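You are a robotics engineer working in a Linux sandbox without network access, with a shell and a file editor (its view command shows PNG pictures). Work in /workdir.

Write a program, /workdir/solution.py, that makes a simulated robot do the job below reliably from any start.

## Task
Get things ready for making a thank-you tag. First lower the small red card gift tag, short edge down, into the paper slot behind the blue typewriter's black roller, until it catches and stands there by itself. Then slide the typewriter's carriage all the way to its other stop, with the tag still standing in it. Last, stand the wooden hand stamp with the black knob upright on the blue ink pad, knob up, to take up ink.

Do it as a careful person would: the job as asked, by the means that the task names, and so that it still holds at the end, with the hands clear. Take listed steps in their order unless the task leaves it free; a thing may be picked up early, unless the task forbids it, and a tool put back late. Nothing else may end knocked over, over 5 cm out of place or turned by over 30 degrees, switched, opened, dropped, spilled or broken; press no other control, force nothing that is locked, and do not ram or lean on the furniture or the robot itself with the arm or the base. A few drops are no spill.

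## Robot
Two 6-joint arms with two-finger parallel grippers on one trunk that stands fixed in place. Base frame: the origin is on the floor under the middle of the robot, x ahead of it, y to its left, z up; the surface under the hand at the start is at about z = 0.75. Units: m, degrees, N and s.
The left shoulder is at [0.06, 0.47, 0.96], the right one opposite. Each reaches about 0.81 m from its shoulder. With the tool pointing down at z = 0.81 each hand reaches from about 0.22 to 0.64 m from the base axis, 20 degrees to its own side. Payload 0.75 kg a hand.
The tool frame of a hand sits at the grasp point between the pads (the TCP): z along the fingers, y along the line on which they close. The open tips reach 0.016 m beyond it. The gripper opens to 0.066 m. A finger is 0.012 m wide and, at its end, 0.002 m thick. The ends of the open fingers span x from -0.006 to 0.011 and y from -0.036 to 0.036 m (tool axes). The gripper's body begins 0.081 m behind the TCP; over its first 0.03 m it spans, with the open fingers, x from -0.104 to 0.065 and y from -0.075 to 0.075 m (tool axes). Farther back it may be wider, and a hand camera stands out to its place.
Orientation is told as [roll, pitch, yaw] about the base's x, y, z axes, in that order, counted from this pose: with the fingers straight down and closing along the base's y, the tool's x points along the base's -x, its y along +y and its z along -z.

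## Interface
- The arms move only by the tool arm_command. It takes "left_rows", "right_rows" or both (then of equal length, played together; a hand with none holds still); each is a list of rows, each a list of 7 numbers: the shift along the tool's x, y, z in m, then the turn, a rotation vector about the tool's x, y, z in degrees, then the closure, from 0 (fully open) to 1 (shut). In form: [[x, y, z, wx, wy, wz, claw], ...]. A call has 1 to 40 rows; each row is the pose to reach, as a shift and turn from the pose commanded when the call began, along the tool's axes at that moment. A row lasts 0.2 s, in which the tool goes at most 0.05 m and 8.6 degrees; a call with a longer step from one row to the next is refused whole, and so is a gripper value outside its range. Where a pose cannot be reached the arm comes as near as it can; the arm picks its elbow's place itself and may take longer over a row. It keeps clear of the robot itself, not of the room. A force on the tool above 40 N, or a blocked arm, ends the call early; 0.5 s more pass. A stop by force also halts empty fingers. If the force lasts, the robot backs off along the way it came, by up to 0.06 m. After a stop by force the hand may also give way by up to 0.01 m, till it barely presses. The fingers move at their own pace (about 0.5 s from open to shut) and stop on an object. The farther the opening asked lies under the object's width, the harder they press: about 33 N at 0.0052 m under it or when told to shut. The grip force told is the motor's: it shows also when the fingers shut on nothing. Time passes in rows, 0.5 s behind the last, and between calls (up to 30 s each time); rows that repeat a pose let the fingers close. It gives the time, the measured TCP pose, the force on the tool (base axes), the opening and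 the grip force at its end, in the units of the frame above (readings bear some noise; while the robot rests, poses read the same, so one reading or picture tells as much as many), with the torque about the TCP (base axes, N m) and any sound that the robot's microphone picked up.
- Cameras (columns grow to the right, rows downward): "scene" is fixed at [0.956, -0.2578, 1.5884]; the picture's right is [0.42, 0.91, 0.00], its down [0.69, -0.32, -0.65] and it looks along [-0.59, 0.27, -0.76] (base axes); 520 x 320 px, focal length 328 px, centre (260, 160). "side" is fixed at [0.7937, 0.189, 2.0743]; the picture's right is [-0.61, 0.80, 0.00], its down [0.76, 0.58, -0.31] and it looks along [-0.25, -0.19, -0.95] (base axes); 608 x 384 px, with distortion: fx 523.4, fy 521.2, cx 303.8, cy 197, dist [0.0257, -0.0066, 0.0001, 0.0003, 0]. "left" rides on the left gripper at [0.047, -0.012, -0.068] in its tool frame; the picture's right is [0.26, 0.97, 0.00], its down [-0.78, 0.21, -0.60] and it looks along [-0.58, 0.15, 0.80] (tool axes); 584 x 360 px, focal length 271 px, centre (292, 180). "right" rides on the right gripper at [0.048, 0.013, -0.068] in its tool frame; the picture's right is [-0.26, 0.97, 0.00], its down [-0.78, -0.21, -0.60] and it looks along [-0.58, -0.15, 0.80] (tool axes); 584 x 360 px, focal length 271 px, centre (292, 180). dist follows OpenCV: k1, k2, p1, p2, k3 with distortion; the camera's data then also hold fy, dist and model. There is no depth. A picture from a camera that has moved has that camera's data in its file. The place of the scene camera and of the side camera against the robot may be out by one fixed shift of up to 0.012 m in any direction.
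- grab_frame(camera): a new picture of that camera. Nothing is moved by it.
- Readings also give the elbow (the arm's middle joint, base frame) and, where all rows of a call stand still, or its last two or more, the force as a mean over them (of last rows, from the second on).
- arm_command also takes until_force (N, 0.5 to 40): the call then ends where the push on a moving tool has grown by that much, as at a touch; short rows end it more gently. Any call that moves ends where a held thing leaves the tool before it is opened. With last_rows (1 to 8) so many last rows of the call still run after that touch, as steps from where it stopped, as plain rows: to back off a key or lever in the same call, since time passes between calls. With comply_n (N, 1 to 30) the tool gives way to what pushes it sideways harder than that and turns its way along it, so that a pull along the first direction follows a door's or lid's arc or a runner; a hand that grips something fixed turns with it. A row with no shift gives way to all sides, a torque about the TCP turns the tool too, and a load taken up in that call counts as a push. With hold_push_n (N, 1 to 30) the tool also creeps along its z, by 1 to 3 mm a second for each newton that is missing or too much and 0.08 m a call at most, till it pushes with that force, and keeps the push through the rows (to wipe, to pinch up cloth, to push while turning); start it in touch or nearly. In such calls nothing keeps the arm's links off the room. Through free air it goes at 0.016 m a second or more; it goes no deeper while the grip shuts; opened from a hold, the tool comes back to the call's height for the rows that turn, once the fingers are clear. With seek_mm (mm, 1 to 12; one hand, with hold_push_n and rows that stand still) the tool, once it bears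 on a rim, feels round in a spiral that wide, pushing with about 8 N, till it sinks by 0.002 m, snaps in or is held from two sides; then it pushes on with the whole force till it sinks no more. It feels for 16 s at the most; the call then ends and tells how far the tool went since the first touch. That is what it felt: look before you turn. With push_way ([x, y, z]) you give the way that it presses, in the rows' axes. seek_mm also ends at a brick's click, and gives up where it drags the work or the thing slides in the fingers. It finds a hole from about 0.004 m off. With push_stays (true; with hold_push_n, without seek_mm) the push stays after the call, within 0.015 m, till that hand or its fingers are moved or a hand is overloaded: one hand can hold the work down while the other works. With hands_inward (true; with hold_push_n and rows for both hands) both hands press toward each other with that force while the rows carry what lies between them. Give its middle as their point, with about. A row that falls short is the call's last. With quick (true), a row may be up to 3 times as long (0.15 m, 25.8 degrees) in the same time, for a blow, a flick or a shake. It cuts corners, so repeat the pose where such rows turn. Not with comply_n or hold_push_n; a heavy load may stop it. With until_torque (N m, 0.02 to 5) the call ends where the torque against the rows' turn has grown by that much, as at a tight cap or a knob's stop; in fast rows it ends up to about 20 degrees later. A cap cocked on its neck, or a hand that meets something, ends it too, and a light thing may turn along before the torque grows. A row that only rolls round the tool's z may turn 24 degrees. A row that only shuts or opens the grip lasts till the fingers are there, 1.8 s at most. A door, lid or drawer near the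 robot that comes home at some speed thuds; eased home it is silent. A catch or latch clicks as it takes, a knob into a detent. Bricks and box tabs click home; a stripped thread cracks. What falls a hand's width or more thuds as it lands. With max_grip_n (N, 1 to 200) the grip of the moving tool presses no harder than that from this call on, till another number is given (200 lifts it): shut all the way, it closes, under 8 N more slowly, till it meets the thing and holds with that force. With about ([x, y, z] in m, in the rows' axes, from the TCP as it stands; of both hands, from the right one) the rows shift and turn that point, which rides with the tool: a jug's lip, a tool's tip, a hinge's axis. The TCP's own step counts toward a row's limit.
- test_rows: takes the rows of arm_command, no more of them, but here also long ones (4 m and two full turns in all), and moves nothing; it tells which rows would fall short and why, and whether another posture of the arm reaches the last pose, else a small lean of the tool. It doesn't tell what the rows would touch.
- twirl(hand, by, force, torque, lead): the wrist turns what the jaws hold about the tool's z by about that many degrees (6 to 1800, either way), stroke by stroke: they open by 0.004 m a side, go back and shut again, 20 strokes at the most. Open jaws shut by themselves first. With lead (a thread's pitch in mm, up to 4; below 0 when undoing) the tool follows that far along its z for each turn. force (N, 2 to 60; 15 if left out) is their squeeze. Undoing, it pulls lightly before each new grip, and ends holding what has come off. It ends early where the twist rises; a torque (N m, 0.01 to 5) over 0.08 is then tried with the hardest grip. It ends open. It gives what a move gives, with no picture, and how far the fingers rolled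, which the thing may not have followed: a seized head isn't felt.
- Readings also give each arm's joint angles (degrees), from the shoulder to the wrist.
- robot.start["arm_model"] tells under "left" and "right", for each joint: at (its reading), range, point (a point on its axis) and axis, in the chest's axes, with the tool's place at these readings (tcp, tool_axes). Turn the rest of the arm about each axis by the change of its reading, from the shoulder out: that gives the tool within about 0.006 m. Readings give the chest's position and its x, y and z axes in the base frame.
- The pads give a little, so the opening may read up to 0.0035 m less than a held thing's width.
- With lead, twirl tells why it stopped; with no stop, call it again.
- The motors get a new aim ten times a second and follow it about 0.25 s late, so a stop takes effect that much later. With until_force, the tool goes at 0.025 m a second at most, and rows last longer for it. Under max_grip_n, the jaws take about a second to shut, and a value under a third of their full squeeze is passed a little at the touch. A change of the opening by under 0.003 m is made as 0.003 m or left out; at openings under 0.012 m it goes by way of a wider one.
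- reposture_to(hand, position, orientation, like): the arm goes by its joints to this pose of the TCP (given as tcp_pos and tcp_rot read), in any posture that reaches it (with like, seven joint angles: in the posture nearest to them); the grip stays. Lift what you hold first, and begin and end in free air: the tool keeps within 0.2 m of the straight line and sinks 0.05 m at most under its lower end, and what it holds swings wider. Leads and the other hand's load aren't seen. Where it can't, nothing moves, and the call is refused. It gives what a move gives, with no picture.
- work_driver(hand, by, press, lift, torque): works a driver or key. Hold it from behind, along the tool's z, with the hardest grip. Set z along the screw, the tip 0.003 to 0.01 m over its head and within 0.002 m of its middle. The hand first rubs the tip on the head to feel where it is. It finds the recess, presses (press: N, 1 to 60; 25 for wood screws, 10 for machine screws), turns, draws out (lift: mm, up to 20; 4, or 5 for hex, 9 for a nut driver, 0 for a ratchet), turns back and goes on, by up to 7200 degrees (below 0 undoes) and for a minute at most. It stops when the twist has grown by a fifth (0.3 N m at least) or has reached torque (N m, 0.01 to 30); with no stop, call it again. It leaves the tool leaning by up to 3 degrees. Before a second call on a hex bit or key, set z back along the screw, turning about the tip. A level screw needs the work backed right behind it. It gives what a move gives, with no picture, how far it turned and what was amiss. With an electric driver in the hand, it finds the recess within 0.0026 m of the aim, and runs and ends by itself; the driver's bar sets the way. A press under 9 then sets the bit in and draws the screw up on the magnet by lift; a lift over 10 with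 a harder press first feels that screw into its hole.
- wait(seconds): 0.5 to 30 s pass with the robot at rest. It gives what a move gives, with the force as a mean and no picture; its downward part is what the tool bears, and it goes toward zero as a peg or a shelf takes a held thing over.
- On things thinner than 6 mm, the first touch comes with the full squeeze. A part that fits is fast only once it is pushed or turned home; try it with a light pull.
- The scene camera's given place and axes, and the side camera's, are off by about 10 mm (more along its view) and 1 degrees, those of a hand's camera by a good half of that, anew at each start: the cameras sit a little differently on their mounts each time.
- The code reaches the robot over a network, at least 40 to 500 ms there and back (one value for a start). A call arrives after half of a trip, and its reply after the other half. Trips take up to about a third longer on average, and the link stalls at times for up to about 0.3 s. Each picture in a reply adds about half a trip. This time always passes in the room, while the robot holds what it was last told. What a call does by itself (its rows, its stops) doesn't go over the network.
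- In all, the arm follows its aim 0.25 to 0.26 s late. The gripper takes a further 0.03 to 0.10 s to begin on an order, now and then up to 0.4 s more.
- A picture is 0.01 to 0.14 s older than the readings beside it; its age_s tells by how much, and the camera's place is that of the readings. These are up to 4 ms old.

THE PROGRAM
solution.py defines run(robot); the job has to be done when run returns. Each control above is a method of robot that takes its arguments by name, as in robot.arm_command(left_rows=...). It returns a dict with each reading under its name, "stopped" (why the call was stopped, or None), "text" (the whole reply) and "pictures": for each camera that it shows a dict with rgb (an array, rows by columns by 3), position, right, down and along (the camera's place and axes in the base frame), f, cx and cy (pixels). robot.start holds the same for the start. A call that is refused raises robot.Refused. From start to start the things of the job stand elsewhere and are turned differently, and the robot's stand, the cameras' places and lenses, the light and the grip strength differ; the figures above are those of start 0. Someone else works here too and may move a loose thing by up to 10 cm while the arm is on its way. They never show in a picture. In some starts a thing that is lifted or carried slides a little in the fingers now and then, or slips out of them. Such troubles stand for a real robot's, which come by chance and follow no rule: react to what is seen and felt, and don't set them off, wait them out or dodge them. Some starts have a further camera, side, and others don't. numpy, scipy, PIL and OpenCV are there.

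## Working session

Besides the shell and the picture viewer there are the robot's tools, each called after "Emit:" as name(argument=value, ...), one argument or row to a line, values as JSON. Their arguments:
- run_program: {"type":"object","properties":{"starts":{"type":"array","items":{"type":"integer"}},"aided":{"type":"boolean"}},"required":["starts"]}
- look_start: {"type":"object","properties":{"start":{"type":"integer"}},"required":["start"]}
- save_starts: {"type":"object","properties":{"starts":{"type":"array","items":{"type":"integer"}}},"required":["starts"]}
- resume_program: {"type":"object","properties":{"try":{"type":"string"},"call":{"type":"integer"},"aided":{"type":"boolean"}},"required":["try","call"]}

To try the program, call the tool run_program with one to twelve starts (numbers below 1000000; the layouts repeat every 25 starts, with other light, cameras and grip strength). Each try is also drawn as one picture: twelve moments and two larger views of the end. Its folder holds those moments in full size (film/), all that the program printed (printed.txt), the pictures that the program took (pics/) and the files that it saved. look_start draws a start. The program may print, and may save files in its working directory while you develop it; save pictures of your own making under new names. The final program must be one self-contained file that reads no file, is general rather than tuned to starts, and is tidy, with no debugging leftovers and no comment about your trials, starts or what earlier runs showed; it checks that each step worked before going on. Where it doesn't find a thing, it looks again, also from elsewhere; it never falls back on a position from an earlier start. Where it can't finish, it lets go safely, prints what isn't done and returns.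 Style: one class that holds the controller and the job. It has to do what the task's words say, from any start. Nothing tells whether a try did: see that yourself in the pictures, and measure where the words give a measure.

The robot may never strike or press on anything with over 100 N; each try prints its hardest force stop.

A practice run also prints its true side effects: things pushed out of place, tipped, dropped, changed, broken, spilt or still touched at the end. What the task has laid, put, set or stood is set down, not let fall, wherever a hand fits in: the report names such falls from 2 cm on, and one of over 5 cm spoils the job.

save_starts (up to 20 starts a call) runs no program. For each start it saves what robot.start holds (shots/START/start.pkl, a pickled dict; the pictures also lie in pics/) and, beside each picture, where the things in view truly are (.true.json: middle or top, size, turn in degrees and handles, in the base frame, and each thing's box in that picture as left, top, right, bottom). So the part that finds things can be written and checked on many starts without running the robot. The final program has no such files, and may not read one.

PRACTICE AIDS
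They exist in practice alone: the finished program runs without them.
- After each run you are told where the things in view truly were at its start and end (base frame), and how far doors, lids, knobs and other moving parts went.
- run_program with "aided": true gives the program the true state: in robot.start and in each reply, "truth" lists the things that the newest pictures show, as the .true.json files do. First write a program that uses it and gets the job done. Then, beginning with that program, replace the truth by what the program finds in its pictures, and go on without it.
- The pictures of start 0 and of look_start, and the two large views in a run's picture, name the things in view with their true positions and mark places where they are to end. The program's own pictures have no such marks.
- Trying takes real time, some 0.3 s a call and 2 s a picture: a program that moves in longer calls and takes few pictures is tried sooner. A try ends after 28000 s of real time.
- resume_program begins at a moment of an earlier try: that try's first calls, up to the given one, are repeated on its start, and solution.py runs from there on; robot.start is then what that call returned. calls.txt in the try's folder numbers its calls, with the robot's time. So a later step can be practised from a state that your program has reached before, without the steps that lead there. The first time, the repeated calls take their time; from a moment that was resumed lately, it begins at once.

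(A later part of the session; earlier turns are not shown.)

```bash
cd /workdir && ls && ls src dev runs | head -120 && wc -l src/*.py && cat src/p0_head.py src/p1_vis.py
```

```text
build.sh
dev
pics
runs
shots
solution.py
src
src_v1
src_v2
start0
view
dev:
__pycache__
base.py
cal.py
col.pkl
dbg.py
fing.pkl
fitfing.py
fric.py
kin.py
ld.py
lines.pkl
mdl.py
mklines.py
mont.py
plot.py
rv.py
shots.py
showl.py
slot.py
smfit.py
sub.py
t1.py
t2.py
t3.py
t4.py
t_bias.py
t_cal.py
t_col.py
t_find.py
t_fing.py
t_maps.py
t_plan.py
t_wood.py
t_wood2.py
tab.py
tab2.py
tw.pkl
twfit.py
twm.py
vis.py
wrap_dbg.py
zoom.py

runs:
003_start8
004_start8
005_start8
006_start0
006_start24
006_start8
007_start0
007_start4
007_start8
008_start8
009_start8
010_start8
011_start8
012_start1
013_start1
014_start0
014_start16
014_start24
014_start5
015_start0
015_start24
015_start3
015_start6
016_start3
016_start6
016_start9
017_start0
017_start20
017_start3
018_start0
018_start1
018_start20
018_start3
019_start10
019_start11
019_start12
019_start13
019_start2
019_start7
023_start1
023_start14
023_start15
023_start17
023_start20
023_start7
024_start18
024_start19
024_start21
024_start22
024_start23
024_start32
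024_start42
024_start45

src:
__pycache__
ctl.py
p0_head.py
p1_vis.py
p2_models.py
p3_core.py
p4_job.py
sol.py
   118 src/ctl.py
    58 src/p0_head.py
   220 src/p1_vis.py
   196 src/p2_models.py
   355 src/p3_core.py
   463 src/p4_job.py
  1292 src/sol.py
  2702 total
"""Stands a gift tag in a typewriter, slides the carriage across and stands a stamp on its ink pad.

The things are found by fitting their shapes to the cameras' pictures. The same fits tell how far the hands
truly lie from their readings, so each grasp and each setting down is aimed by what a hand's camera just saw.
"""
from contextlib import suppress
from copy import copy
from functools import lru_cache
from types import SimpleNamespace

import cv2
import numpy as np
from scipy.ndimage import distance_transform_edt, map_coordinates
from scipy.spatial import ConvexHull
from scipy.spatial.transform import Rotation

TABLE, DARK, BLUE, WHITE, RED, NAVY, WOOD, OTHER = range(8)
EDGE_NOISE = 0.8  # pixels

HANDS = ("left", "right")
CARRIER = {"tag": "right", "stamp": "left"}
TRIES = 6
TOOL_DOWN = np.diag([-1.0, 1.0, -1.0])
FULL_OPENING = 0.066
JOINTS = [0, 1, 3, 4, 5, 6]  # the readings that belong to real joints
JOINT_DOUBT = (1.5, 1, 1.2, 3, 2.5, 3)  # degrees by which they may be off
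FINGER_MIDDLE = (0.003, 0, 0)
JOINT_PLAY = ((-0.2, 0.1, -0.25, -0.3, -0.3, -0.15), (0.2, 2.1, 1.0, 0.1, 0.3, 0.2))  # degrees: rising, falling
PLAY_RANGE = np.array([0.2, 1.0, 0.8, 0.6, 0.5, 0.3])
JOINT_GIVE = np.array([1.3, 0.22, 0.25, 1.0, 1.5, 5.5])  # degrees for each N m
JOINT_ROOM = np.array([(10, 10, 38, 12, 6, 12), (-10, -10, -12, -12, -6, -12)])  # degrees kept from the limits

TABLE_TOP = 0.75
POT_HEIGHT = 0.0687
SLOT_FLOOR, SLOT_LIP, SLOT_MOUTH = 0.083, 0.123, -0.001
SAFE_HEIGHT = 1.0  # the tool clears everything on the table here
TRAVEL = 0.09
ROLLER_END = (-0.022, -0.155, 0.104)
TAG_HALF = 0.05
KNOB_HEIGHT = 0.055
KNOB_OPENING = 0.044
PAD_HEIGHT = 0.015
PAD_SPOTS = [(x, y) for x in (0, 0.013, -0.013) for y in (0, 0.013, -0.013)]
TURNS = np.radians(np.arange(0, 360, 15))
KNOB_TILTS = (0, 20, -20, 35, -35, -43, -50)  # degrees; below 0 the hand's camera is on the upper side
SLIDES = {"tag": np.array([6, 0.6, 6, 1.2, 1.2, 10]),  # mm and degrees by which a thing may slide in the fingers
          "stamp": np.array([6, 1.5, 6, 6, 12, 12])}
LOOKOUTS = {"left": [(0.35, 0.25), (0.55, 0.25), (0.35, 0.42), (0.55, 0.42), (0.25, 0.15), (0.62, 0.12)],
            "right": [(0.52, -0.33), (0.42, -0.12), (0.4, -0.4), (0.6, -0.2), (0.55, -0.48)]}

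NEEDED = {"typewriter": 0.75, "carriage": 0.65, "tag": 0.65, "stamp": 0.52, "pad": 0.6}  # share of the outline

# For each thing: its patches as (colour, height, radius), where they lie along its x, after how many degrees it
# looks the same again, and the heights at which it may rest.
CLUES = {"typewriter": ([(BLUE, 0.07, 0.1)], -0.11, 360, [0]),
         "tag": ([(RED, 0.0, 0.03)], 0.0, 360, [POT_HEIGHT, 0]),
         "stamp": ([(WOOD, 0.015, 0.025), (DARK, 0.055, 0.014)], 0.0, 180, [0, PAD_HEIGHT]),
         "pad": ([(NAVY, 0.015, 0.04)], 0.0, 180, [0])}


# ---------------------------------------------------------------- geometry

def unit(v):
    v = np.asarray(v, float)
    return v / np.linalg.norm(v, axis=-1, keepdims=True)


def pose(position=(0, 0, 0), turn=(0, 0, 0)):
    """A 4 x 4 pose from a position and a rotation vector (radians) or matrix."""
    turn = np.asarray(turn, float)
    result = np.eye(4)
    result[:3, :3] = turn if turn.ndim == 2 else cv2.Rodrigues(turn)[0]
    result[:3, 3] = position
    return result


def inverse(frame):
    return pose(-frame[:3, :3].T @ frame[:3, 3], frame[:3, :3].T)


def apply(frame, points):
    return np.asarray(points, float) @ frame[:3, :3].T + frame[:3, 3]


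def box(x, y, z, bevel=0.0):
    """The corners of a box over three ranges, with its edges bevelled."""
    low, high = np.sort([x, y, z], axis=1).T
    signs = np.array([[a, b, c] for a in (-1, 1) for b in (-1, 1) for c in (-1, 1)])
    inner = (low + high) / 2 + signs * ((high - low) / 2 - bevel)
    return np.vstack([inner + signs * bevel * axis for axis in np.eye(3)]) if bevel else inner


def turned(axis, centre, profile, sides=16):
    """Points of a round body about a frame axis, from (place along it, radius) pairs."""
    angles = np.arange(sides) * 2 * np.pi / sides
    return np.vstack([np.insert(np.c_[np.cos(angles), np.sin(angles)] * radius + centre, axis, along, axis=1)
                      for along, radius in profile])


def shape(parts):
    """A model made of convex parts, each given as (points, colour)."""
    edges, normals, planes, starts, edge_part, faces = [], [], [], [], [], []
    for number, (corners, _) in enumerate(parts):
        hull = ConvexHull(corners)
        for face, (triangle, beside) in enumerate(zip(hull.simplices, hull.neighbors)):
            for k, other in enumerate(beside):
                pair = hull.equations[[face, other], :3]
                if other > face and pair[0] @ pair[1] < 0.9999:
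                    a, b = corners[np.delete(triangle, k)]
                    cuts = np.linspace(a, b, int(np.linalg.norm(b - a) / 0.015) + 2)
                    for piece in zip(cuts, cuts[1:]):
                        edges.append(piece)
                        normals.append(pair)
                        edge_part.append(number)
        starts.append(sum(map(len, planes)))
        planes.append(np.unique(hull.equations.round(6), axis=0))
        faces.extend(corners[hull.simplices])
    return SimpleNamespace(edges=np.array(edges), normals=np.array(normals), edge_part=np.array(edge_part),
                           planes=np.vstack(planes), starts=np.array(starts), faces=faces,
                           colours=np.array([colour for _, colour in parts]))


def cast(model, origin, rays):
    """How far along each ray the model is hit, and the colour there."""
    slope = (rays @ model.planes[:, :3].T).astype(np.float32)
    slope[slope == 0] = 1e-12
    reach = -(model.planes[:, :3] @ origin + model.planes[:, 3]).astype(np.float32) / slope
    enter = np.maximum.reduceat(np.where(slope < 0, reach, -np.inf), model.starts, axis=1)
    leave = np.minimum.reduceat(np.where(slope > 0, reach, np.inf), model.starts, axis=1)
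    depth = np.where((enter < leave) & (leave > 0), enter, np.inf)
    return depth.min(axis=1), model.colours[depth.argmin(axis=1)]


def skin(model, spacing):
    """Points all over a model's surface."""
    points = []
    for face in model.faces:
        count = int(np.linalg.norm(face - np.roll(face, 1, axis=0), axis=1).max() / spacing) + 1
        i, j = np.triu_indices(count + 1)
        points.append(np.c_[i, j - i, count - j] @ face / count)
    points = np.vstack(points)
    return points[np.unique((points / spacing).round(), axis=0, return_index=True)[1]]


def distance_to(points, cell=0.003):
    """A function that tells how near some other points come to these, up to about 0.04 m."""
    low = points.min(axis=0) - 14 * cell
    cells = np.rint((points - low) / cell).astype(int)
    free = np.ones(cells.max(axis=0) + 15, bool)
    free[tuple(cells.T)] = False
    field = distance_transform_edt(free, cell)
    return lambda others: map_coordinates(field, (others - low).T / cell, order=0, mode="nearest").min()


# ---------------------------------------------------------------- pictures

def ramp(value, low, high):
    return np.clip((value - low) / (high - low), 0, 1)


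def colour_maps(rgb):
    """For each colour of the models, how well each pixel fits it (0 to 1)."""
    r, g, b = cv2.GaussianBlur(rgb.astype(np.float32), (0, 0), 0.7).transpose(2, 0, 1)
    glare, clipped = ramp(np.minimum(r, g), 235, 250) * ramp(g - b, 2, 10), r > 250
    table = (g > 1.15 * b) & (r > 0.95 * g) & (r < 1.35 * g) & (g > 90) & ~clipped
    if table.mean() > 0.02:  # the table's known tint tells the camera's colour cast
        r = r * np.clip(1.094 * np.median(g[table] / r[table]), 0.9, 1.1)
        b = b * np.clip(0.705 * np.median(g[table] / b[table]), 0.87, 1.15) ** 0.5
    top = np.maximum(np.maximum(r, g), b)
    scale = top + 25
    light = np.clip(np.percentile(top, 85), 130, 255)
    maps = np.zeros((8,) + top.shape, np.float32)
    maps[RED] = ramp((r - g - 0.9 * np.abs(g - b)) / scale, 0.10, 0.22) * ramp(top, 50, 90)
    maps[NAVY] = ramp((b - g - 1.2 * np.abs(g - r)) / scale, 0.04, 0.16)
    maps[BLUE] = ramp((np.minimum(g, b + 10) - r) / scale, 0.03, 0.13) * (1 - maps[NAVY])
    warm = ramp((r - b) / scale, 0.08, 0.2) * ramp(top / light, 0.25, 0.4) * (1 - maps[RED])
    redness = np.log((r + 5) / (g + 5)) - 0.4 * np.log((g + 5) / (b + 5))
    plain = (warm > 0.8) & ~clipped
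    maps[WOOD] = warm * ramp(redness - (np.median(redness[plain]) if plain.any() else 0), 0.015, 0.14)
    maps[WHITE] = (ramp(np.minimum(np.minimum(r, g), b) / light, 0.55, 0.77) * (1 - maps[BLUE])
                   * (1 - ramp((r - b) / scale, 0.12, 0.22)))
    maps[DARK] = (1 - ramp(top / light, 0.3, 0.85)) * (1 - maps[[BLUE, NAVY, RED]].max(axis=0))
    maps[TABLE] = np.maximum(warm - maps[WOOD], glare) * (1 - maps[DARK] / 3)
    return maps


def make_view(picture):
    """A picture without lens distortion, with its colour maps and its camera's stated pose."""
    rgb, f, centre = np.asarray(picture["rgb"]), picture["f"], (picture["cx"] - 0.5, picture["cy"] - 0.5)
    if picture.get("dist") is not None:
        lens = np.array([[f, 0, centre[0]], [0, picture.get("fy", f), centre[1]], [0, 0, 1]])
        plain = np.array([[f, 0, centre[0]], [0, f, centre[1]], [0, 0, 1]])
        rgb = cv2.undistort(rgb, lens, np.asarray(picture["dist"], float), None, plain)
    axes = Rotation.from_matrix(np.column_stack([picture[k] for k in ("right", "down", "along")])).as_matrix()
    return SimpleNamespace(rgb=rgb.astype(np.float32), maps=colour_maps(rgb), f=f, centre=np.array(centre),
                           size=np.array(rgb.shape[1::-1]), stated=pose(picture["position"], axes))


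def project(view, points):
    """Pixels of points given in the camera's frame."""
    return points[..., :2] / np.maximum(points[..., 2:], 1e-3) * view.f + view.centre


def rays_at(view, pixels):
    return np.c_[(pixels - view.centre) / view.f, np.ones(len(pixels))]


def in_picture(view, pixels, margin=2):
    return ((pixels > margin) & (pixels < view.size - 1 - margin)).all(axis=-1)


def see(view, scene, pixels):
    """Depth and colour at these pixels of a scene: a list of (model, pose in the camera's frame)."""
    rays = rays_at(view, pixels)
    depth, colour = np.full(len(rays), np.inf), np.full(len(rays), TABLE)
    for model, frame in scene:
        hit, tint = cast(model, inverse(frame)[:3, 3], rays @ frame[:3, :3])
        colour = np.where(hit < depth, tint, colour)
        depth = np.minimum(hit, depth)
    return depth, colour


def outline(view, model, frame, scene, count):
    """Up to so many points on those borders of a model that show as a change of colour."""
    eye = inverse(frame)[:3, 3]
    ends = model.edges
    facing = np.einsum("efk,ek->ef", model.normals, eye - ends[:, 0]) > 0
    seen = apply(frame, ends)
    pixels = project(view, seen)
    chosen = np.flatnonzero((facing[:, 0] != facing[:, 1]) & (seen[..., 2] > 0.01).all(axis=1)
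                            & in_picture(view, pixels).any(axis=1))
    length = np.linalg.norm(pixels[chosen, 0] - pixels[chosen, 1], axis=1)
    total = np.cumsum(length)
    spacing = max(1.5, length.sum() / (2 * count))
    marks = np.arange(spacing / 2, length.sum(), spacing)
    index = np.searchsorted(total, marks)
    edge, share = chosen[index], ((total[index] - marks) / length[index])[:, None]
    points = ends[edge, 0] * share + ends[edge, 1] * (1 - share)
    seen = apply(frame, points)
    pixels = project(view, seen)
    along = project(view, apply(frame, points + 1e-4 * unit(ends[edge, 1] - ends[edge, 0]))) - pixels
    out = unit(along[:, ::-1] * [1, -1] + 1e-12)
    outward = project(view, apply(frame, points + 1e-4 * model.normals[edge].sum(axis=1))) - pixels
    out *= np.where((out * outward).sum(axis=1) < 0, -1, 1)[:, None]
    keep = np.flatnonzero(in_picture(view, pixels, 4) & (seen[:, 2] > 0.02))
    inside = model.colours[model.edge_part[edge]]
    probes = pixels[keep] + np.array([-0.3, -2, 0.8, 2.5])[:, None, None] * out[keep]
    depth, colour = (a.reshape(4, -1) for a in see(view, scene, probes.reshape(-1, 2)))
    good = ((colour[:2] == inside[keep]).all(axis=0) & (colour[2] == colour[3]) & (colour[2] != inside[keep])
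            & (colour != OTHER).all(axis=0) & (depth[2] > seen[keep, 2] - 0.004))
    keep = keep[good]
    return SimpleNamespace(points=points[keep], pixels=pixels[keep], out=out[keep], inside=inside[keep],
                           outside=colour[2][good], slack=np.maximum(1.5, 0.0007 * view.f / seen[keep, 2]))


def contrast(view, line, pixels):
    """How much more the pixels (any number for each outline point) look like its inside than its outside."""
    x, y = np.moveaxis(np.clip(np.rint(pixels), 0, view.size - 1).astype(int), -1, 0)
    return view.maps[line.inside, y, x] - view.maps[line.outside, y, x]


def find_edges(view, line, reach):
    """For each outline point: how far outward the picture's border lies (pixels), and how clear it is."""
    steps = np.arange(-reach - 3, reach + 4)
    pixels = line.pixels + steps[:, None, None] * line.out
    profile = contrast(view, line, pixels)
    count = 2 * reach + 1
    drop = sum(profile[3 - k:3 - k + count] - profile[3 + k:3 + k + count] for k in (1, 2, 3)) / 6
    drop *= in_picture(view, pixels[3:-3])
    best = (drop - 0.15 * np.abs(steps[3:-3, None]) / reach).argmax(axis=0)
    clear = drop[best, np.arange(len(best))]
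    near = np.arange(-2.5, 2.6, 0.5)
    pixels = line.pixels + (best - reach + near[:, None])[..., None] * line.out
    tint = np.stack([map_coordinates(view.rgb[..., c], [pixels[..., 1], pixels[..., 0]], order=1, mode="nearest")
                     for c in range(3)], axis=-1)
    slope = np.maximum((np.diff(tint, axis=0) * (tint[-1] - tint[0])).sum(axis=-1), 0) ** 2 + 1e-6
    return best - reach + (slope * (near[:-1, None] + 0.25)).sum(axis=0) / slope.sum(axis=0), clear
```

```bash
cd /workdir && cat src/p2_models.py src/p3_core.py
```

```text
def best_shift(view, line, pixels, radius):
    """The shift of an outline's pixels at which it fits the picture best, and how well it fits there."""
    step = max(1.0, radius / 14)
    steps = np.arange(-radius, radius + step / 2, step)
    shifts = np.stack(np.meshgrid(steps, steps), axis=-1).reshape(-1, 1, 2)
    probe = (1 + 0.8 * step) * line.out
    moved = pixels + shifts
    fits = (contrast(view, line, moved - probe) - contrast(view, line, moved + probe)) * in_picture(view, moved)
    scores = fits.mean(axis=1) / 2 - 0.03 * np.linalg.norm(shifts[:, 0], axis=1) / radius
    return shifts[scores.argmax(), 0], scores.max()


def patches(view, eye, clues, count=3):
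    """Places over the table where patches of colour show; a clue is (colour, height, radius)."""
    x, y = np.meshgrid(np.arange(0.1, 0.9, 0.004), np.arange(-0.75, 0.75, 0.004))
    strength = np.ones(x.shape)
    for colour, height, radius in clues:
        points = apply(inverse(eye), np.stack([x, y, np.full(x.shape, TABLE_TOP + height)], axis=-1))
        plan = cv2.remap(view.maps[colour], project(view, points).astype(np.float32), None, cv2.INTER_LINEAR)
        near, wide = (cv2.GaussianBlur(plan, (0, 0), size * radius / 0.004) for size in (0.6, 1.5))
        strength *= np.maximum(near - wide, 0) ** (1 / len(clues))
    peaks = (strength == cv2.dilate(strength, np.ones((15, 15)))) & (strength > 0.04)
    return np.c_[x[peaks], y[peaks]][np.argsort(-strength[peaks])[:count]]


# ---------------------------------------------------------------- the things' shapes (mm)

def model_of(parts):
    return shape([(np.asarray(points, float) / 1000, colour) for points, colour in parts])


def typewriter_model():
    """Origin on the table under the slot's middle; the keys lie toward -x."""
    parts = [(box((-256.3, 13.3), (-147.8, 147.8), (0, 18), 2), BLUE),
             (np.vstack([box((-153.9, -41.6), (-144.6, 144.6), (5, 69.8), 3),
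                         box((-122.9, -41.6), (-144.6, 144.6), (5, 86.8), 3)]), BLUE),
             (box((-43.6, 12), (-129.3, 129.3), (5, 70.3)), DARK),
             ([[-52, 14, 93], [-52, -14, 93], [-100, 45, 93], [-100, -45, 93], [-112, 0, 93], [-80, 0, 90]], OTHER),
             (box((-253, -234), (-72, 72), (18, 38)), OTHER)]
    for side in (1, -1):
        cheek = (side * 133.5, side * 148)
        parts.append((np.vstack([box((-254.6, -153.9), cheek, (5, 30.8), 2),
                                 box((-158.9, -153.9), cheek, (5, 64.8), 2)]), BLUE))
    for row, keys in enumerate((10, 10, 9, 7)):
        for key in range(keys):
            centre, top = (-158 - 21 * row, 112.3 - 11.2 * row - 22.5 * key), 71 - 9 * row
            parts.append((turned(2, centre, [(top - 0.5, 7.6), (top, 7.6)], 12), WHITE))
    return model_of(parts)


def carriage_model():
    """In the typewriter's frame: rail, roller, paper slot, return lever, end plates and roller knobs."""
    parts = [(box((-37.5, 11.7), (-144.6, 144.6), (76.6, 82.2)), DARK),
             (turned(1, (-22, 99.9), [(-124.8, 13), (-122.3, 15.2), (122.3, 15.2), (124.8, 13)], 24), DARK),
             ([[x, y, z] for y in (-100, 100) for x, z in ((-8.9, 107.3), (5.6, 123.6), (5, 83), (-5, 83))], DARK),
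             ([[x, y, z] for y in (126, 134) for x, z in ((-108, 120), (-108, 128), (-15, 120), (-15, 112))], OTHER),
             (box((-140, -107), (127, 133), (112, 134)), OTHER)]
    knob = ((141, 10.8), (143, 12.8), (160, 12.8), (162, 10.8))
    for side in (1, -1):
        parts.append((box((-36.6, 10.9), (side * 131.6, side * 139.5), (82.2, 114.8), 1), BLUE))
        parts.append((turned(1, (-22, 99.9), [(side * y, radius) for y, radius in knob]), DARK))
    return model_of(parts)


def tag_model():
    """Origin in the middle; the end with the cut corners lies toward +x."""
    return model_of([([[x, side * y, z] for side in (1, -1) for z in (-0.6, 0.6)
                       for x, y in ((-50, 25), (35, 25), (50, 12))], RED)])


def stamp_model():
    return model_of([(box((-28, 28), (-13, 13), (0, 3.5)), OTHER),
                     (box((-30, 30), (-14.8, 14.8), (3.5, 18), 1.5), WOOD),
                     (turned(2, (0, 0), [(18, 6.8), (40.5, 5.5)], 20), DARK),
                     (turned(2, (0, 0), [(40.5, 5.5), (55, 13.9), (68, 9.1)], 20), DARK)])


def pad_model():
    return model_of([(box((-50, 50), (-37.5, 37.5), (0, 13.5), 3), DARK),
                     (box((-44.8, 44.8), (-32.2, 32.2), (13, 15)), NAVY)])


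@lru_cache
def gripper_model(width, colour=OTHER):
    """In the tool's frame: both fingers with their roots, and the body."""
    finger = np.array([[side * x, y, z] for side in (1, -1)
                       for x, y, z in ((5.3, 0.5, 16), (5.3, 1.7, 16), (21.4, 4.6, -40), (18, 23, -40))])
    root = np.vstack([turned(1, (15, -52.4), [(4.4, 11.1), (24.3, 11.1)], 12), box((-30, 20), (6, 24.3), (-80, -45)),
                      [[-21.4, 5.6, -40], [-18, 23, -40]]])
    parts = [((points + [0, 500 * width, 0]) * [1, side, 1], tint)
             for side in (1, -1) for points, tint in ((finger, colour), (root, OTHER))]
    return model_of(parts + [(box((-104, 65), (-75, 75), (-111, -81)), OTHER),
                             (box((20, 75), (-38, 38), (-100, -78)), OTHER),
                             (box((-45, 60), (-45, 45), (-220, -111)), OTHER)])


@lru_cache
def hand_skin():
    """Points on the open gripper and round its camera, in the tool's frame."""
    camera = model_of([(box((32, 62), (-27, 27), (-83, -55), 6), OTHER)])
    return np.vstack([skin(model, 0.008) for model in (gripper_model(KNOB_OPENING), camera)])


@lru_cache
def stamp_skin():
    return skin(stamp_model(), 0.008)


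@lru_cache
def room_by_typewriter(travel):
    """Like distance_to, in the typewriter's frame, with the carriage so far along and the tag standing in it."""
    tag = apply(pose((0, 0, SLOT_FLOOR + TAG_HALF), (0, np.pi / 2, 0)), skin(tag_model(), 0.003))
    carried = np.vstack([skin(carriage_model(), 0.003), tag]) + (0, travel, 0)
    return distance_to(np.vstack([skin(typewriter_model(), 0.003), carried]))


@lru_cache
def overhang_costs():
    """For each turn of the stamp on the pad and each spot: the cost of coming near the rim of the felt."""
    sides = np.abs([np.cos(TURNS), np.sin(TURNS)]).T @ [[0.028, 0.013], [0.013, 0.028]]
    margin = ((0.045, 0.032) - sides[:, None] - np.abs(PAD_SPOTS)).min(axis=2)
    return np.where(margin > 0, 1500 * np.maximum(0.01 - margin, 0), np.inf) + 600 * np.linalg.norm(PAD_SPOTS, axis=1)


# ---------------------------------------------------------------- arms

def turn_of(frame):
    return Rotation.from_matrix(frame[:3, :3]).as_rotvec()


def upright(x, y, height, yaw):
    return pose([x, y, TABLE_TOP + height], [0, 0, yaw])


def heading(azimuth, tilt):
    """The direction that leans from straight down by tilt toward azimuth (degrees)."""
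    azimuth, tilt = np.radians([azimuth, tilt])
    return np.array([np.cos(azimuth) * np.sin(tilt), np.sin(azimuth) * np.sin(tilt), -np.cos(tilt)])


def aiming(position, along, closing):
    """A tool pose from the direction of its fingers and the line on which they close."""
    z = unit(along)
    x = unit(np.cross(closing, z))
    return pose(position, np.column_stack([x, np.cross(z, x), z]))


def between(a, b, share):
    return pose(share * (b[:3, 3] - a[:3, 3])) @ a @ pose(turn=share * turn_of(inverse(a) @ b))


def gap(a, b):
    """Distance (m) and angle (degrees) between two poses."""
    return np.linalg.norm(a[:3, 3] - b[:3, 3]), np.degrees(np.linalg.norm(turn_of(inverse(a) @ b)))


def swing_cost(angles, others):
    return 0.04 * np.abs(angles - others).sum(axis=-1)


def frame_from(position, axes):
    return pose(position, Rotation.from_matrix(np.transpose(axes)).as_matrix())


def make_arm(model, chest):
    return SimpleNamespace(at=np.array(model["at"])[JOINTS], limits=np.array(model["range"])[JOINTS].T,
                           points=apply(chest, model["point"])[JOINTS],
                           axes=unit(np.array(model["axis"])[JOINTS]) @ chest[:3, :3].T,
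                           tool=chest @ frame_from(model["tcp"], model["tool_axes"]),
                           play=np.array(JOINT_PLAY), claw=0.0, way_in=None)


def forward(arm, angles):
    """The tool's pose at these joint angles, and a point on each joint's axis with its direction."""
    frame, points, axes = np.eye(4), [], []
    for point, axis, angle in zip(arm.points, arm.axes, np.radians(angles - arm.at)):
        points.append(apply(frame, point))
        axes.append(frame[:3, :3] @ axis)
        turn = cv2.Rodrigues(axis * angle)[0]
        frame = frame @ pose(point - turn @ point, turn)
    return frame @ arm.tool, np.array(points), np.array(axes)


def solve(arm, goal, angles):
    """Joint angles near the given ones that come closest to a tool pose, and whether they reach it."""
    for _ in range(40):
        tool, points, axes = forward(arm, angles)
        miss = np.r_[goal[:3, 3] - tool[:3, 3], 0.2 * turn_of(goal @ inverse(tool))]
        if np.linalg.norm(miss) < 2e-5:
            break
        slopes = np.vstack([np.cross(axes, tool[:3, 3] - points).T, 0.2 * axes.T])
        step = np.degrees(np.linalg.solve(slopes.T @ slopes + 1e-5 * np.eye(6), slopes.T @ miss))
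        angles = np.clip(angles + step * min(1, 25 / np.abs(step).max()), *arm.limits)
    return angles, np.linalg.norm(miss) < 1e-3


class Trouble(Exception):
    """A step of the job cannot be finished."""


class TagJob:
    """Moves the arms, keeps track of where everything is, and does the job."""

    def __init__(self, robot):
        self.robot = robot
        start = robot.start
        chest = frame_from(start["chest position"], start["chest axes"])
        self.arms = {hand: make_arm(start["arm_model"][hand], chest) for hand in HANDS}
        self.fixed_cameras = [camera for camera in start["pictures"] if camera not in HANDS]
        models = {"typewriter": typewriter_model(), "carriage": carriage_model(), "tag": tag_model(),
                  "stamp": stamp_model(), "pad": pad_model()}
        names = [*HANDS, *(hand + " arm" for hand in HANDS), *(camera + " eye" for camera in start["pictures"]), *models]
        self.bodies = {name: SimpleNamespace(model=models.get(name), parent=None, anchor=None, home=None,
                                             slot=slice(6 * k, 6 * k + 6)) for k, name in enumerate(names)}
        self.error = np.zeros(6 * len(names))
        self.spread = np.zeros((len(self.error),) * 2)
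        self.dice = np.random.default_rng(0)
        self.note(start)
        for hand, arm in self.arms.items():
            arm.aim, arm.seen_at = arm.angles, arm.angles
            self.place(hand + " arm", None, JOINT_DOUBT)
            self.place(hand, pose(FINGER_MIDDLE), (1, 1, 2, 0.4, 0.6, 0.3), hand + " arm")
        for camera, picture in start["pictures"].items():
            stated = make_view(picture).stated
            if camera in HANDS:
                self.place(camera + " eye", inverse(self.arms[camera].read) @ stated, (5, 4, 6, 0.6, 0.6, 0.6), camera)
            else:
                self.place(camera + " eye", stated, (12, 12, 12, 1, 1, 1))

    # ------------------------------------------------------------ moving

    def note(self, reply):
        """Takes in the readings of a reply."""
        self.reply = reply
        for hand, arm in self.arms.items():
            turn = Rotation.from_euler("xyz", reply[hand + "_tcp_rot"], degrees=True).as_matrix() @ TOOL_DOWN
            arm.read = pose(reply[hand + "_tcp_pos"], turn)
            arm.angles = solve(arm, arm.read, np.array(reply[hand + "_joint angles"])[JOINTS])[0]
            arm.width, arm.force = reply[hand + "_width"], np.array(reply[hand + "_wrist_force"])

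    def reach(self, hand, goal, near):
        """The joint readings, near the given ones, at which the hand truly is at a pose, and whether it gets there."""
        offsets = self.error[self.bodies[hand + " arm"].slot]
        angles, reached = solve(self.arms[hand], goal @ inverse(self.on_parent(hand, self.error)), near + offsets)
        return angles - offsets, reached

    def posture(self, hand, goal, near=None):
        """Joint angles for a pose with room to spare at every joint, close to the given ones; None if there are none."""
        arm = self.arms[hand]
        near = arm.angles if near is None else near
        angles, reached = self.reach(hand, goal, np.r_[np.clip(near[:3], (-40, 0, 60), (60, 40, 130)), near[3:]])
        if not reached:
            angles, reached = self.reach(hand, goal, np.array([15.0, 20, 100, 0, 60, 0]))
        found = []
        for flip in (0, 1) if reached else ():
            option = angles * [1, 1, 1, 1, 1 - 2 * flip, 1] + [0, 0, 0, 180 * flip, 0, 180 * flip]
            option[[3, 5]] = (option[[3, 5]] + 180) % 360 - 180
            option, fine = self.reach(hand, goal, option)
            if fine and np.allclose(option, np.clip(option, *(arm.limits + JOINT_ROOM))):
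                found.append(option)
        return min(found, key=lambda option: np.abs(option - near).sum() + abs(option[3]), default=None)

    def swing(self, hand, goal, angles=None):
        """Goes to a pose in free air by the joints, in shorter hops where the arm refuses a long one."""
        arm = self.arms[hand]
        angles = self.posture(hand, goal) if angles is None else angles
        if angles is None:
            raise Trouble(f"the {hand} hand cannot reach {goal[:3, 3].round(2)}")
        hops = [angles]
        while hops:
            tool = forward(arm, hops[-1])[0]
            turn = Rotation.from_matrix(tool[:3, :3] @ TOOL_DOWN).as_euler("xyz", degrees=True)
            try:
                self.note(self.robot.reposture_to(hand=hand, position=tool[:3, 3].tolist(), orientation=turn.tolist(),
                                                  like=np.insert(hops[-1], 2, 0).tolist()))
            except self.robot.Refused as refusal:
                if np.abs(hops[-1] - arm.angles).max() < 12:
                    raise Trouble(f"the {hand} arm refused to move: {refusal}")
                hops.append(0.55 * arm.angles + 0.45 * hops[-1])
                continue
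            arm.aim = hops.pop()
            if self.reply["stopped"]:
                arm.aim = arm.angles
                raise Trouble(f"the {hand} hand was stopped: {self.reply['stopped']}")

    def send(self, hand, aims, **options):
        """Commands these joint angles one after the other, as rows; tells whether they all ran."""
        arm = self.arms[hand]
        steps = []
        for last, aim in zip([arm.aim, *aims], aims):
            far, turn = gap(forward(arm, last)[0], forward(arm, aim)[0])
            steps.extend(np.linspace(last, aim, int(max(far / 0.04, turn / 7)) + 2)[1:])
        for first in range(0, len(steps), 40):
            origin = inverse(forward(arm, arm.aim)[0])
            frames = [origin @ forward(arm, aim)[0] for aim in steps[first:first + 40]]
            rows = [np.r_[frame[:3, 3], np.degrees(turn_of(frame)), arm.claw].tolist() for frame in frames]
            self.note(self.robot.arm_command(**{hand + "_rows": rows}, **options))
            if self.reply["stopped"] or "out of reach" in self.reply["text"]:
                arm.aim = arm.angles
                return False
            arm.aim = steps[first + len(rows) - 1]
        return True

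    def glide(self, hand, goal, pace=0.03, free=True):
        """Goes straight to a pose, leading each joint by the play that its friction causes; like send."""
        arm = self.arms[hand]
        origin = self.where(hand)
        far, turn = gap(origin, goal)
        angles = turned_at = arm.angles
        lag, way, aims = arm.angles - arm.aim, np.zeros(6), []
        for share in np.linspace(0, 1, int(max(far, turn / 220) / pace) + 2)[1:]:
            angles, reached = self.reach(hand, between(origin, goal, share), angles)
            if not reached:
                raise Trouble(f"the {hand} hand cannot reach {goal[:3, 3].round(2)}")
            moves = np.abs(angles - turned_at) > 0.08
            way = np.where(moves, np.sign(angles - turned_at), way)
            turned_at = np.where(moves, angles, turned_at)
            lag = np.where(moves, np.where(way > 0, *arm.play), lag)
            aims.append(angles - lag)
        done = self.send(hand, aims)
        if done and free:
            learned = arm.play + 0.6 * np.array([way > 0, way < 0]) * (arm.angles - arm.aim - arm.play)
            arm.play = JOINT_PLAY + np.clip(learned - JOINT_PLAY, -PLAY_RANGE, PLAY_RANGE)
        return done

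    def move(self, hand, goal, within=0.01, pace=0.03):
        """Goes straight to a pose in free air and corrects until it is within that distance."""
        for _ in range(5):
            if not self.glide(hand, goal, pace):
                raise Trouble(f"the {hand} hand was stopped: {self.reply['stopped']}")
            far, turn = gap(self.where(hand), goal)
            if far + 0.001 * turn < within:
                return

    def haul(self, hand, goal, force):
        """Draws what the hand holds to a pose, leading each joint by its play and by what the force (N) takes."""
        arm = self.arms[hand]
        angles = self.reach(hand, goal, arm.angles)[0]
        tool, points, axes = forward(arm, angles)
        way = solve(arm, pose(0.005 * unit(force)) @ tool, angles)[0] - angles
        aim = angles - np.where(way > 0, *arm.play) + JOINT_GIVE * (np.cross(axes, tool[:3, 3] - points) @ force)
        rows = int(gap(forward(arm, arm.aim)[0], forward(arm, aim)[0])[0] / 0.008) + 2
        self.send(hand, list(np.linspace(arm.aim, aim, rows + 1)[1:]))

    def relax(self, hand):
        """Takes the strain out of an arm that holds on to something."""
        arm = self.arms[hand]
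        self.send(hand, list(np.linspace(arm.aim, arm.angles - arm.play.mean(axis=0), 4)[1:]))

    def withdraw(self, hand):
        """Takes a hand out by the way it came in, and up to where it and its load clear everything."""
        arm = self.arms[hand]
        way_in, arm.way_in = arm.way_in, None
        if way_in is not None:
            self.move(hand, way_in, pace=0.015)
        rise = SAFE_HEIGHT + 0.04 * (self.bodies["tag"].parent == hand) - self.where(hand)[2, 3]
        if rise > 0.015:
            self.move(hand, pose((0, 0, rise)) @ self.where(hand))

    def park(self, hand):
        self.withdraw(hand)
        self.swing(hand, aiming((0.38, 0.42 if hand == "left" else -0.42, SAFE_HEIGHT), heading(0, 0), (0, 1, 0)))

    def grip(self, hand, width, **options):
        arm = self.arms[hand]
        arm.claw = float(np.clip(1 - width / FULL_OPENING, 0, 1))
        self.send(hand, [arm.aim] * 4, **options)

    # ------------------------------------------------------------ knowing where things are
    # Each body has a pose in its parent's frame, and one Kalman filter holds the errors of all these poses
    # (mm and degrees). An arm's errors are the offsets of its six joint readings.

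    def on_parent(self, name, error):
        body = self.bodies[name]
        error = error[body.slot]
        if name.endswith(" arm"):
            arm = self.arms[name.split()[0]]
            return forward(arm, arm.angles + error)[0]
        return pose(error[:3] / 1000) @ body.anchor @ pose(turn=np.radians(error[3:]))

    def where(self, name):
        """The pose of a body in the base frame."""
        parent, own = self.bodies[name].parent, self.on_parent(name, self.error)
        return self.where(parent) @ own if parent else own

    def place(self, name, anchor, doubt, parent=None):
        """Sets a body's pose anew; doubt is in mm along the parent's axes and degrees about its own."""
        body = self.bodies[name]
        body.anchor, body.parent = anchor, parent
        self.error[body.slot] = self.spread[body.slot] = self.spread[:, body.slot] = 0
        self.loosen(name, doubt)

    def loosen(self, name, doubt):
        slot = self.bodies[name].slot
        self.spread[slot, slot] += np.diag(np.square(doubt))

    def known(self, name):
        return self.bodies[name].anchor is not None

    def beliefs(self):
        return self.error.copy(), self.spread.copy(), {name: copy(body) for name, body in self.bodies.items()}

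    def believe(self, beliefs):
        self.error, self.spread = beliefs[0].copy(), beliefs[1].copy()
        self.bodies = {name: copy(body) for name, body in beliefs[2].items()}

    def picture(self, camera):
        """A new view; the hands' errors have drifted with their postures since the last one."""
        for hand, arm in self.arms.items():
            drift = np.sqrt(min(np.linalg.norm(arm.angles - arm.seen_at) / 100, 1) + 0.03)
            self.loosen(hand, drift * np.array([1.3, 1.3, 1.3, 0.3, 0.3, 0.3]))
            self.bodies[hand].model, arm.seen_at = gripper_model(max(arm.width, 0)), arm.angles
        view = make_view(self.robot.grab_frame(camera=camera)["pictures"][camera])
        view.eye = camera + " eye"
        return view

    def seen_from(self, view, name):
        return inverse(self.where(view.eye)) @ self.where(name)

    def outline_of(self, view, name, points=400):
        """The outline that a body should show, with about so many points at most."""
        scene = [(body.model, self.seen_from(view, other)) for other, body in self.bodies.items()
                 if body.model is not None and self.known(other)]
        return outline(view, self.bodies[name].model, self.seen_from(view, name), scene, points)

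    def slopes(self, view, name, points):
        """Pixels of a body's points, and how they change with each error."""
        eye, placed = inverse(self.where(view.eye)), apply(self.where(name), points)
        pixels = project(view, apply(eye, placed))
        slopes = np.zeros(pixels.shape + self.error.shape)
        for link, sign in ((name, 1), (view.eye, -1)):
            while link:
                body, undone = self.bodies[link], inverse(self.where(link))
                parent = self.where(body.parent) if body.parent else np.eye(4)
                for k in range(body.slot.start, body.slot.stop):
                    nudged = self.on_parent(link, self.error + 0.001 * (np.arange(len(self.error)) == k))
                    moved = project(view, apply(eye @ parent @ nudged @ undone, placed))
                    slopes[..., k] += sign * (moved - pixels) / 0.001
                link = body.parent
        return pixels, slopes

    def correct(self, view, name, points, targets, normals, softness, prior):
        """Moves the errors so that points come to their targets along the normals; gives the spread that is left."""
        for _ in range(2):
            pixels, slopes = self.slopes(view, name, points)
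            slopes = np.einsum("nak,na->nk", slopes, normals)
            miss = ((targets - pixels) * normals).sum(axis=1)
            weights = min(1, 60 / len(miss)) / (1 + (miss / softness) ** 2) / EDGE_NOISE ** 2
            spread = np.linalg.solve(np.eye(len(prior)) + self.spread @ (slopes.T * weights) @ slopes, self.spread)
            self.error = prior + spread @ (slopes.T * weights) @ (miss + slopes @ (self.error - prior))
        return (spread + spread.T) / 2

    def align(self, view, name):
        """Shifts and turns a body's outline onto the picture, as far as it is in doubt."""
        line = self.outline_of(view, name, 150)
        if len(line.points) < 8:
            return
        slopes = self.slopes(view, name, line.points)[1].mean(axis=0)
        radius = np.clip(3 * np.sqrt(np.linalg.eigvalsh(slopes @ self.spread @ slopes.T)[-1]), 4, 60)
        centre, options = line.pixels.mean(axis=0), []
        for roll in np.radians([0, -3, 3, -6, 6] if radius > 12 else [0]):
            pixels = (line.pixels - centre) @ cv2.Rodrigues(np.array([0, 0, roll]))[0][:2, :2] + centre
            shift, score = best_shift(view, line, pixels, radius)
            options.append((score, pixels + shift))
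        targets = max(options, key=lambda option: option[0])[1]
        self.correct(view, name, line.points, targets, line.out, 100, self.error)

    def settle(self, view, name, prior):
        """Draws a body's outline onto the nearest borders. Gives the share of it that shows, and the new spread."""
        share, spread = 0, self.spread
        for reach in (9, 6, 4, 3, 3):
            line = self.outline_of(view, name)
            offsets, clear = find_edges(view, line, reach)
            good = clear > 0.27
            if good.sum() < 10:
                return 0, spread
            share = np.mean(good & (np.abs(offsets) < line.slack))
            targets = line.pixels + offsets[:, None] * line.out
            spread = self.correct(view, name, line.points[good], targets[good], line.out[good], reach / 4, prior)
        return share, spread

    def fit(self, view, name, needed=0.0, tries=8):
        """Fits a body to a view. Gives the share of its outline that shows, or 0 and no change if that is too little."""
        prior = self.error
        best = (0, prior, self.spread)
        for attempt in range(tries):
            self.error = self.dice.multivariate_normal(prior, 2 * self.spread, check_valid="ignore") if attempt else prior
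            self.align(view, name)
            share, spread = self.settle(view, name, prior)
            if share > max(best[0], needed, NEEDED.get(name, 0)):
                best = (share, self.error, spread)
            if best[0] > 0.88 - 0.02 * attempt:
                break
        share, self.error, self.spread = best
        return share

    def refit(self, view, name, doubt):
        """Fits a body that has hardly shifted or, failing that, has shifted by about the doubt given; like fit."""
        before = self.beliefs()
        best, after = 0, before
        for scale in (0.15, 1):
            self.believe(before)
            self.loosen(name, scale * np.array(doubt))
            share = self.fit(view, name, best + 0.05, 4)
            if share:
                best, after = share, self.beliefs()
            if best > 0.88:
                break
        self.believe(after)
        return best

    def over_pad(self, frame):
        return self.known("pad") and (np.abs((inverse(self.where("pad")) @ frame)[:2, 3]) < (0.052, 0.04)).all()

    def guesses(self, view, name, height):
        """Poses at this height in which a thing might stand in a view, each with a score."""
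        clues, middle, period, _ = CLUES[name]
        eye, model = self.where(view.eye), self.bodies[name].model
        scene = [(self.bodies[hand].model, self.seen_from(view, hand)) for hand in HANDS]
        for x, y in patches(view, eye, [(colour, height + z, radius) for colour, z, radius in clues]):
            if name == "stamp" and self.over_pad(upright(x, y, 0, 0)) != (height > 0):
                continue
            for yaw in np.radians(np.arange(0, period, 15)):
                frame = upright(x, y, height, yaw) @ pose([-middle, 0, 0])
                seen = inverse(eye) @ frame
                line = outline(view, model, seen, scene + [(model, seen)], 120)
                if len(line.points) >= 12:
                    radius = np.clip(0.7 * clues[0][2] * view.f / seen[2, 3], 4, 50)
                    shift, score = best_shift(view, line, line.pixels, radius)
                    ends = rays_at(view, line.pixels.mean(axis=0) + [[0, 0], shift]) @ eye[:3, :3].T
                    slide = np.diff(ends * (TABLE_TOP + height + clues[0][1] - eye[2, 3]) / ends[:, 2:], axis=0)[0]
                    yield score, pose(slide) @ frame

    def find(self, view, name, needed):
        """Searches a whole view for a thing. Gives its share like fit."""
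        guesses = [guess for height in CLUES[name][3] for guess in self.guesses(view, name, height)]
        best, before = 0, self.beliefs()
        after = before
        for _, frame in sorted(guesses, key=lambda guess: -guess[0])[:4]:
            self.believe(before)
            self.place(name, frame, (10, 10, 2, 0.3, 0.3, 8))
            prior, spread = self.error, self.spread
            share = self.fit(view, name, needed, 2)
            if share > best:
                self.spread = spread
                self.loosen(name, (300, 300, 0, 0, 0, 90))  # the guess itself is no evidence
                self.spread = self.settle(view, name, prior)[1]
                best, after = share, self.beliefs()
        self.believe(after)
        return best
```

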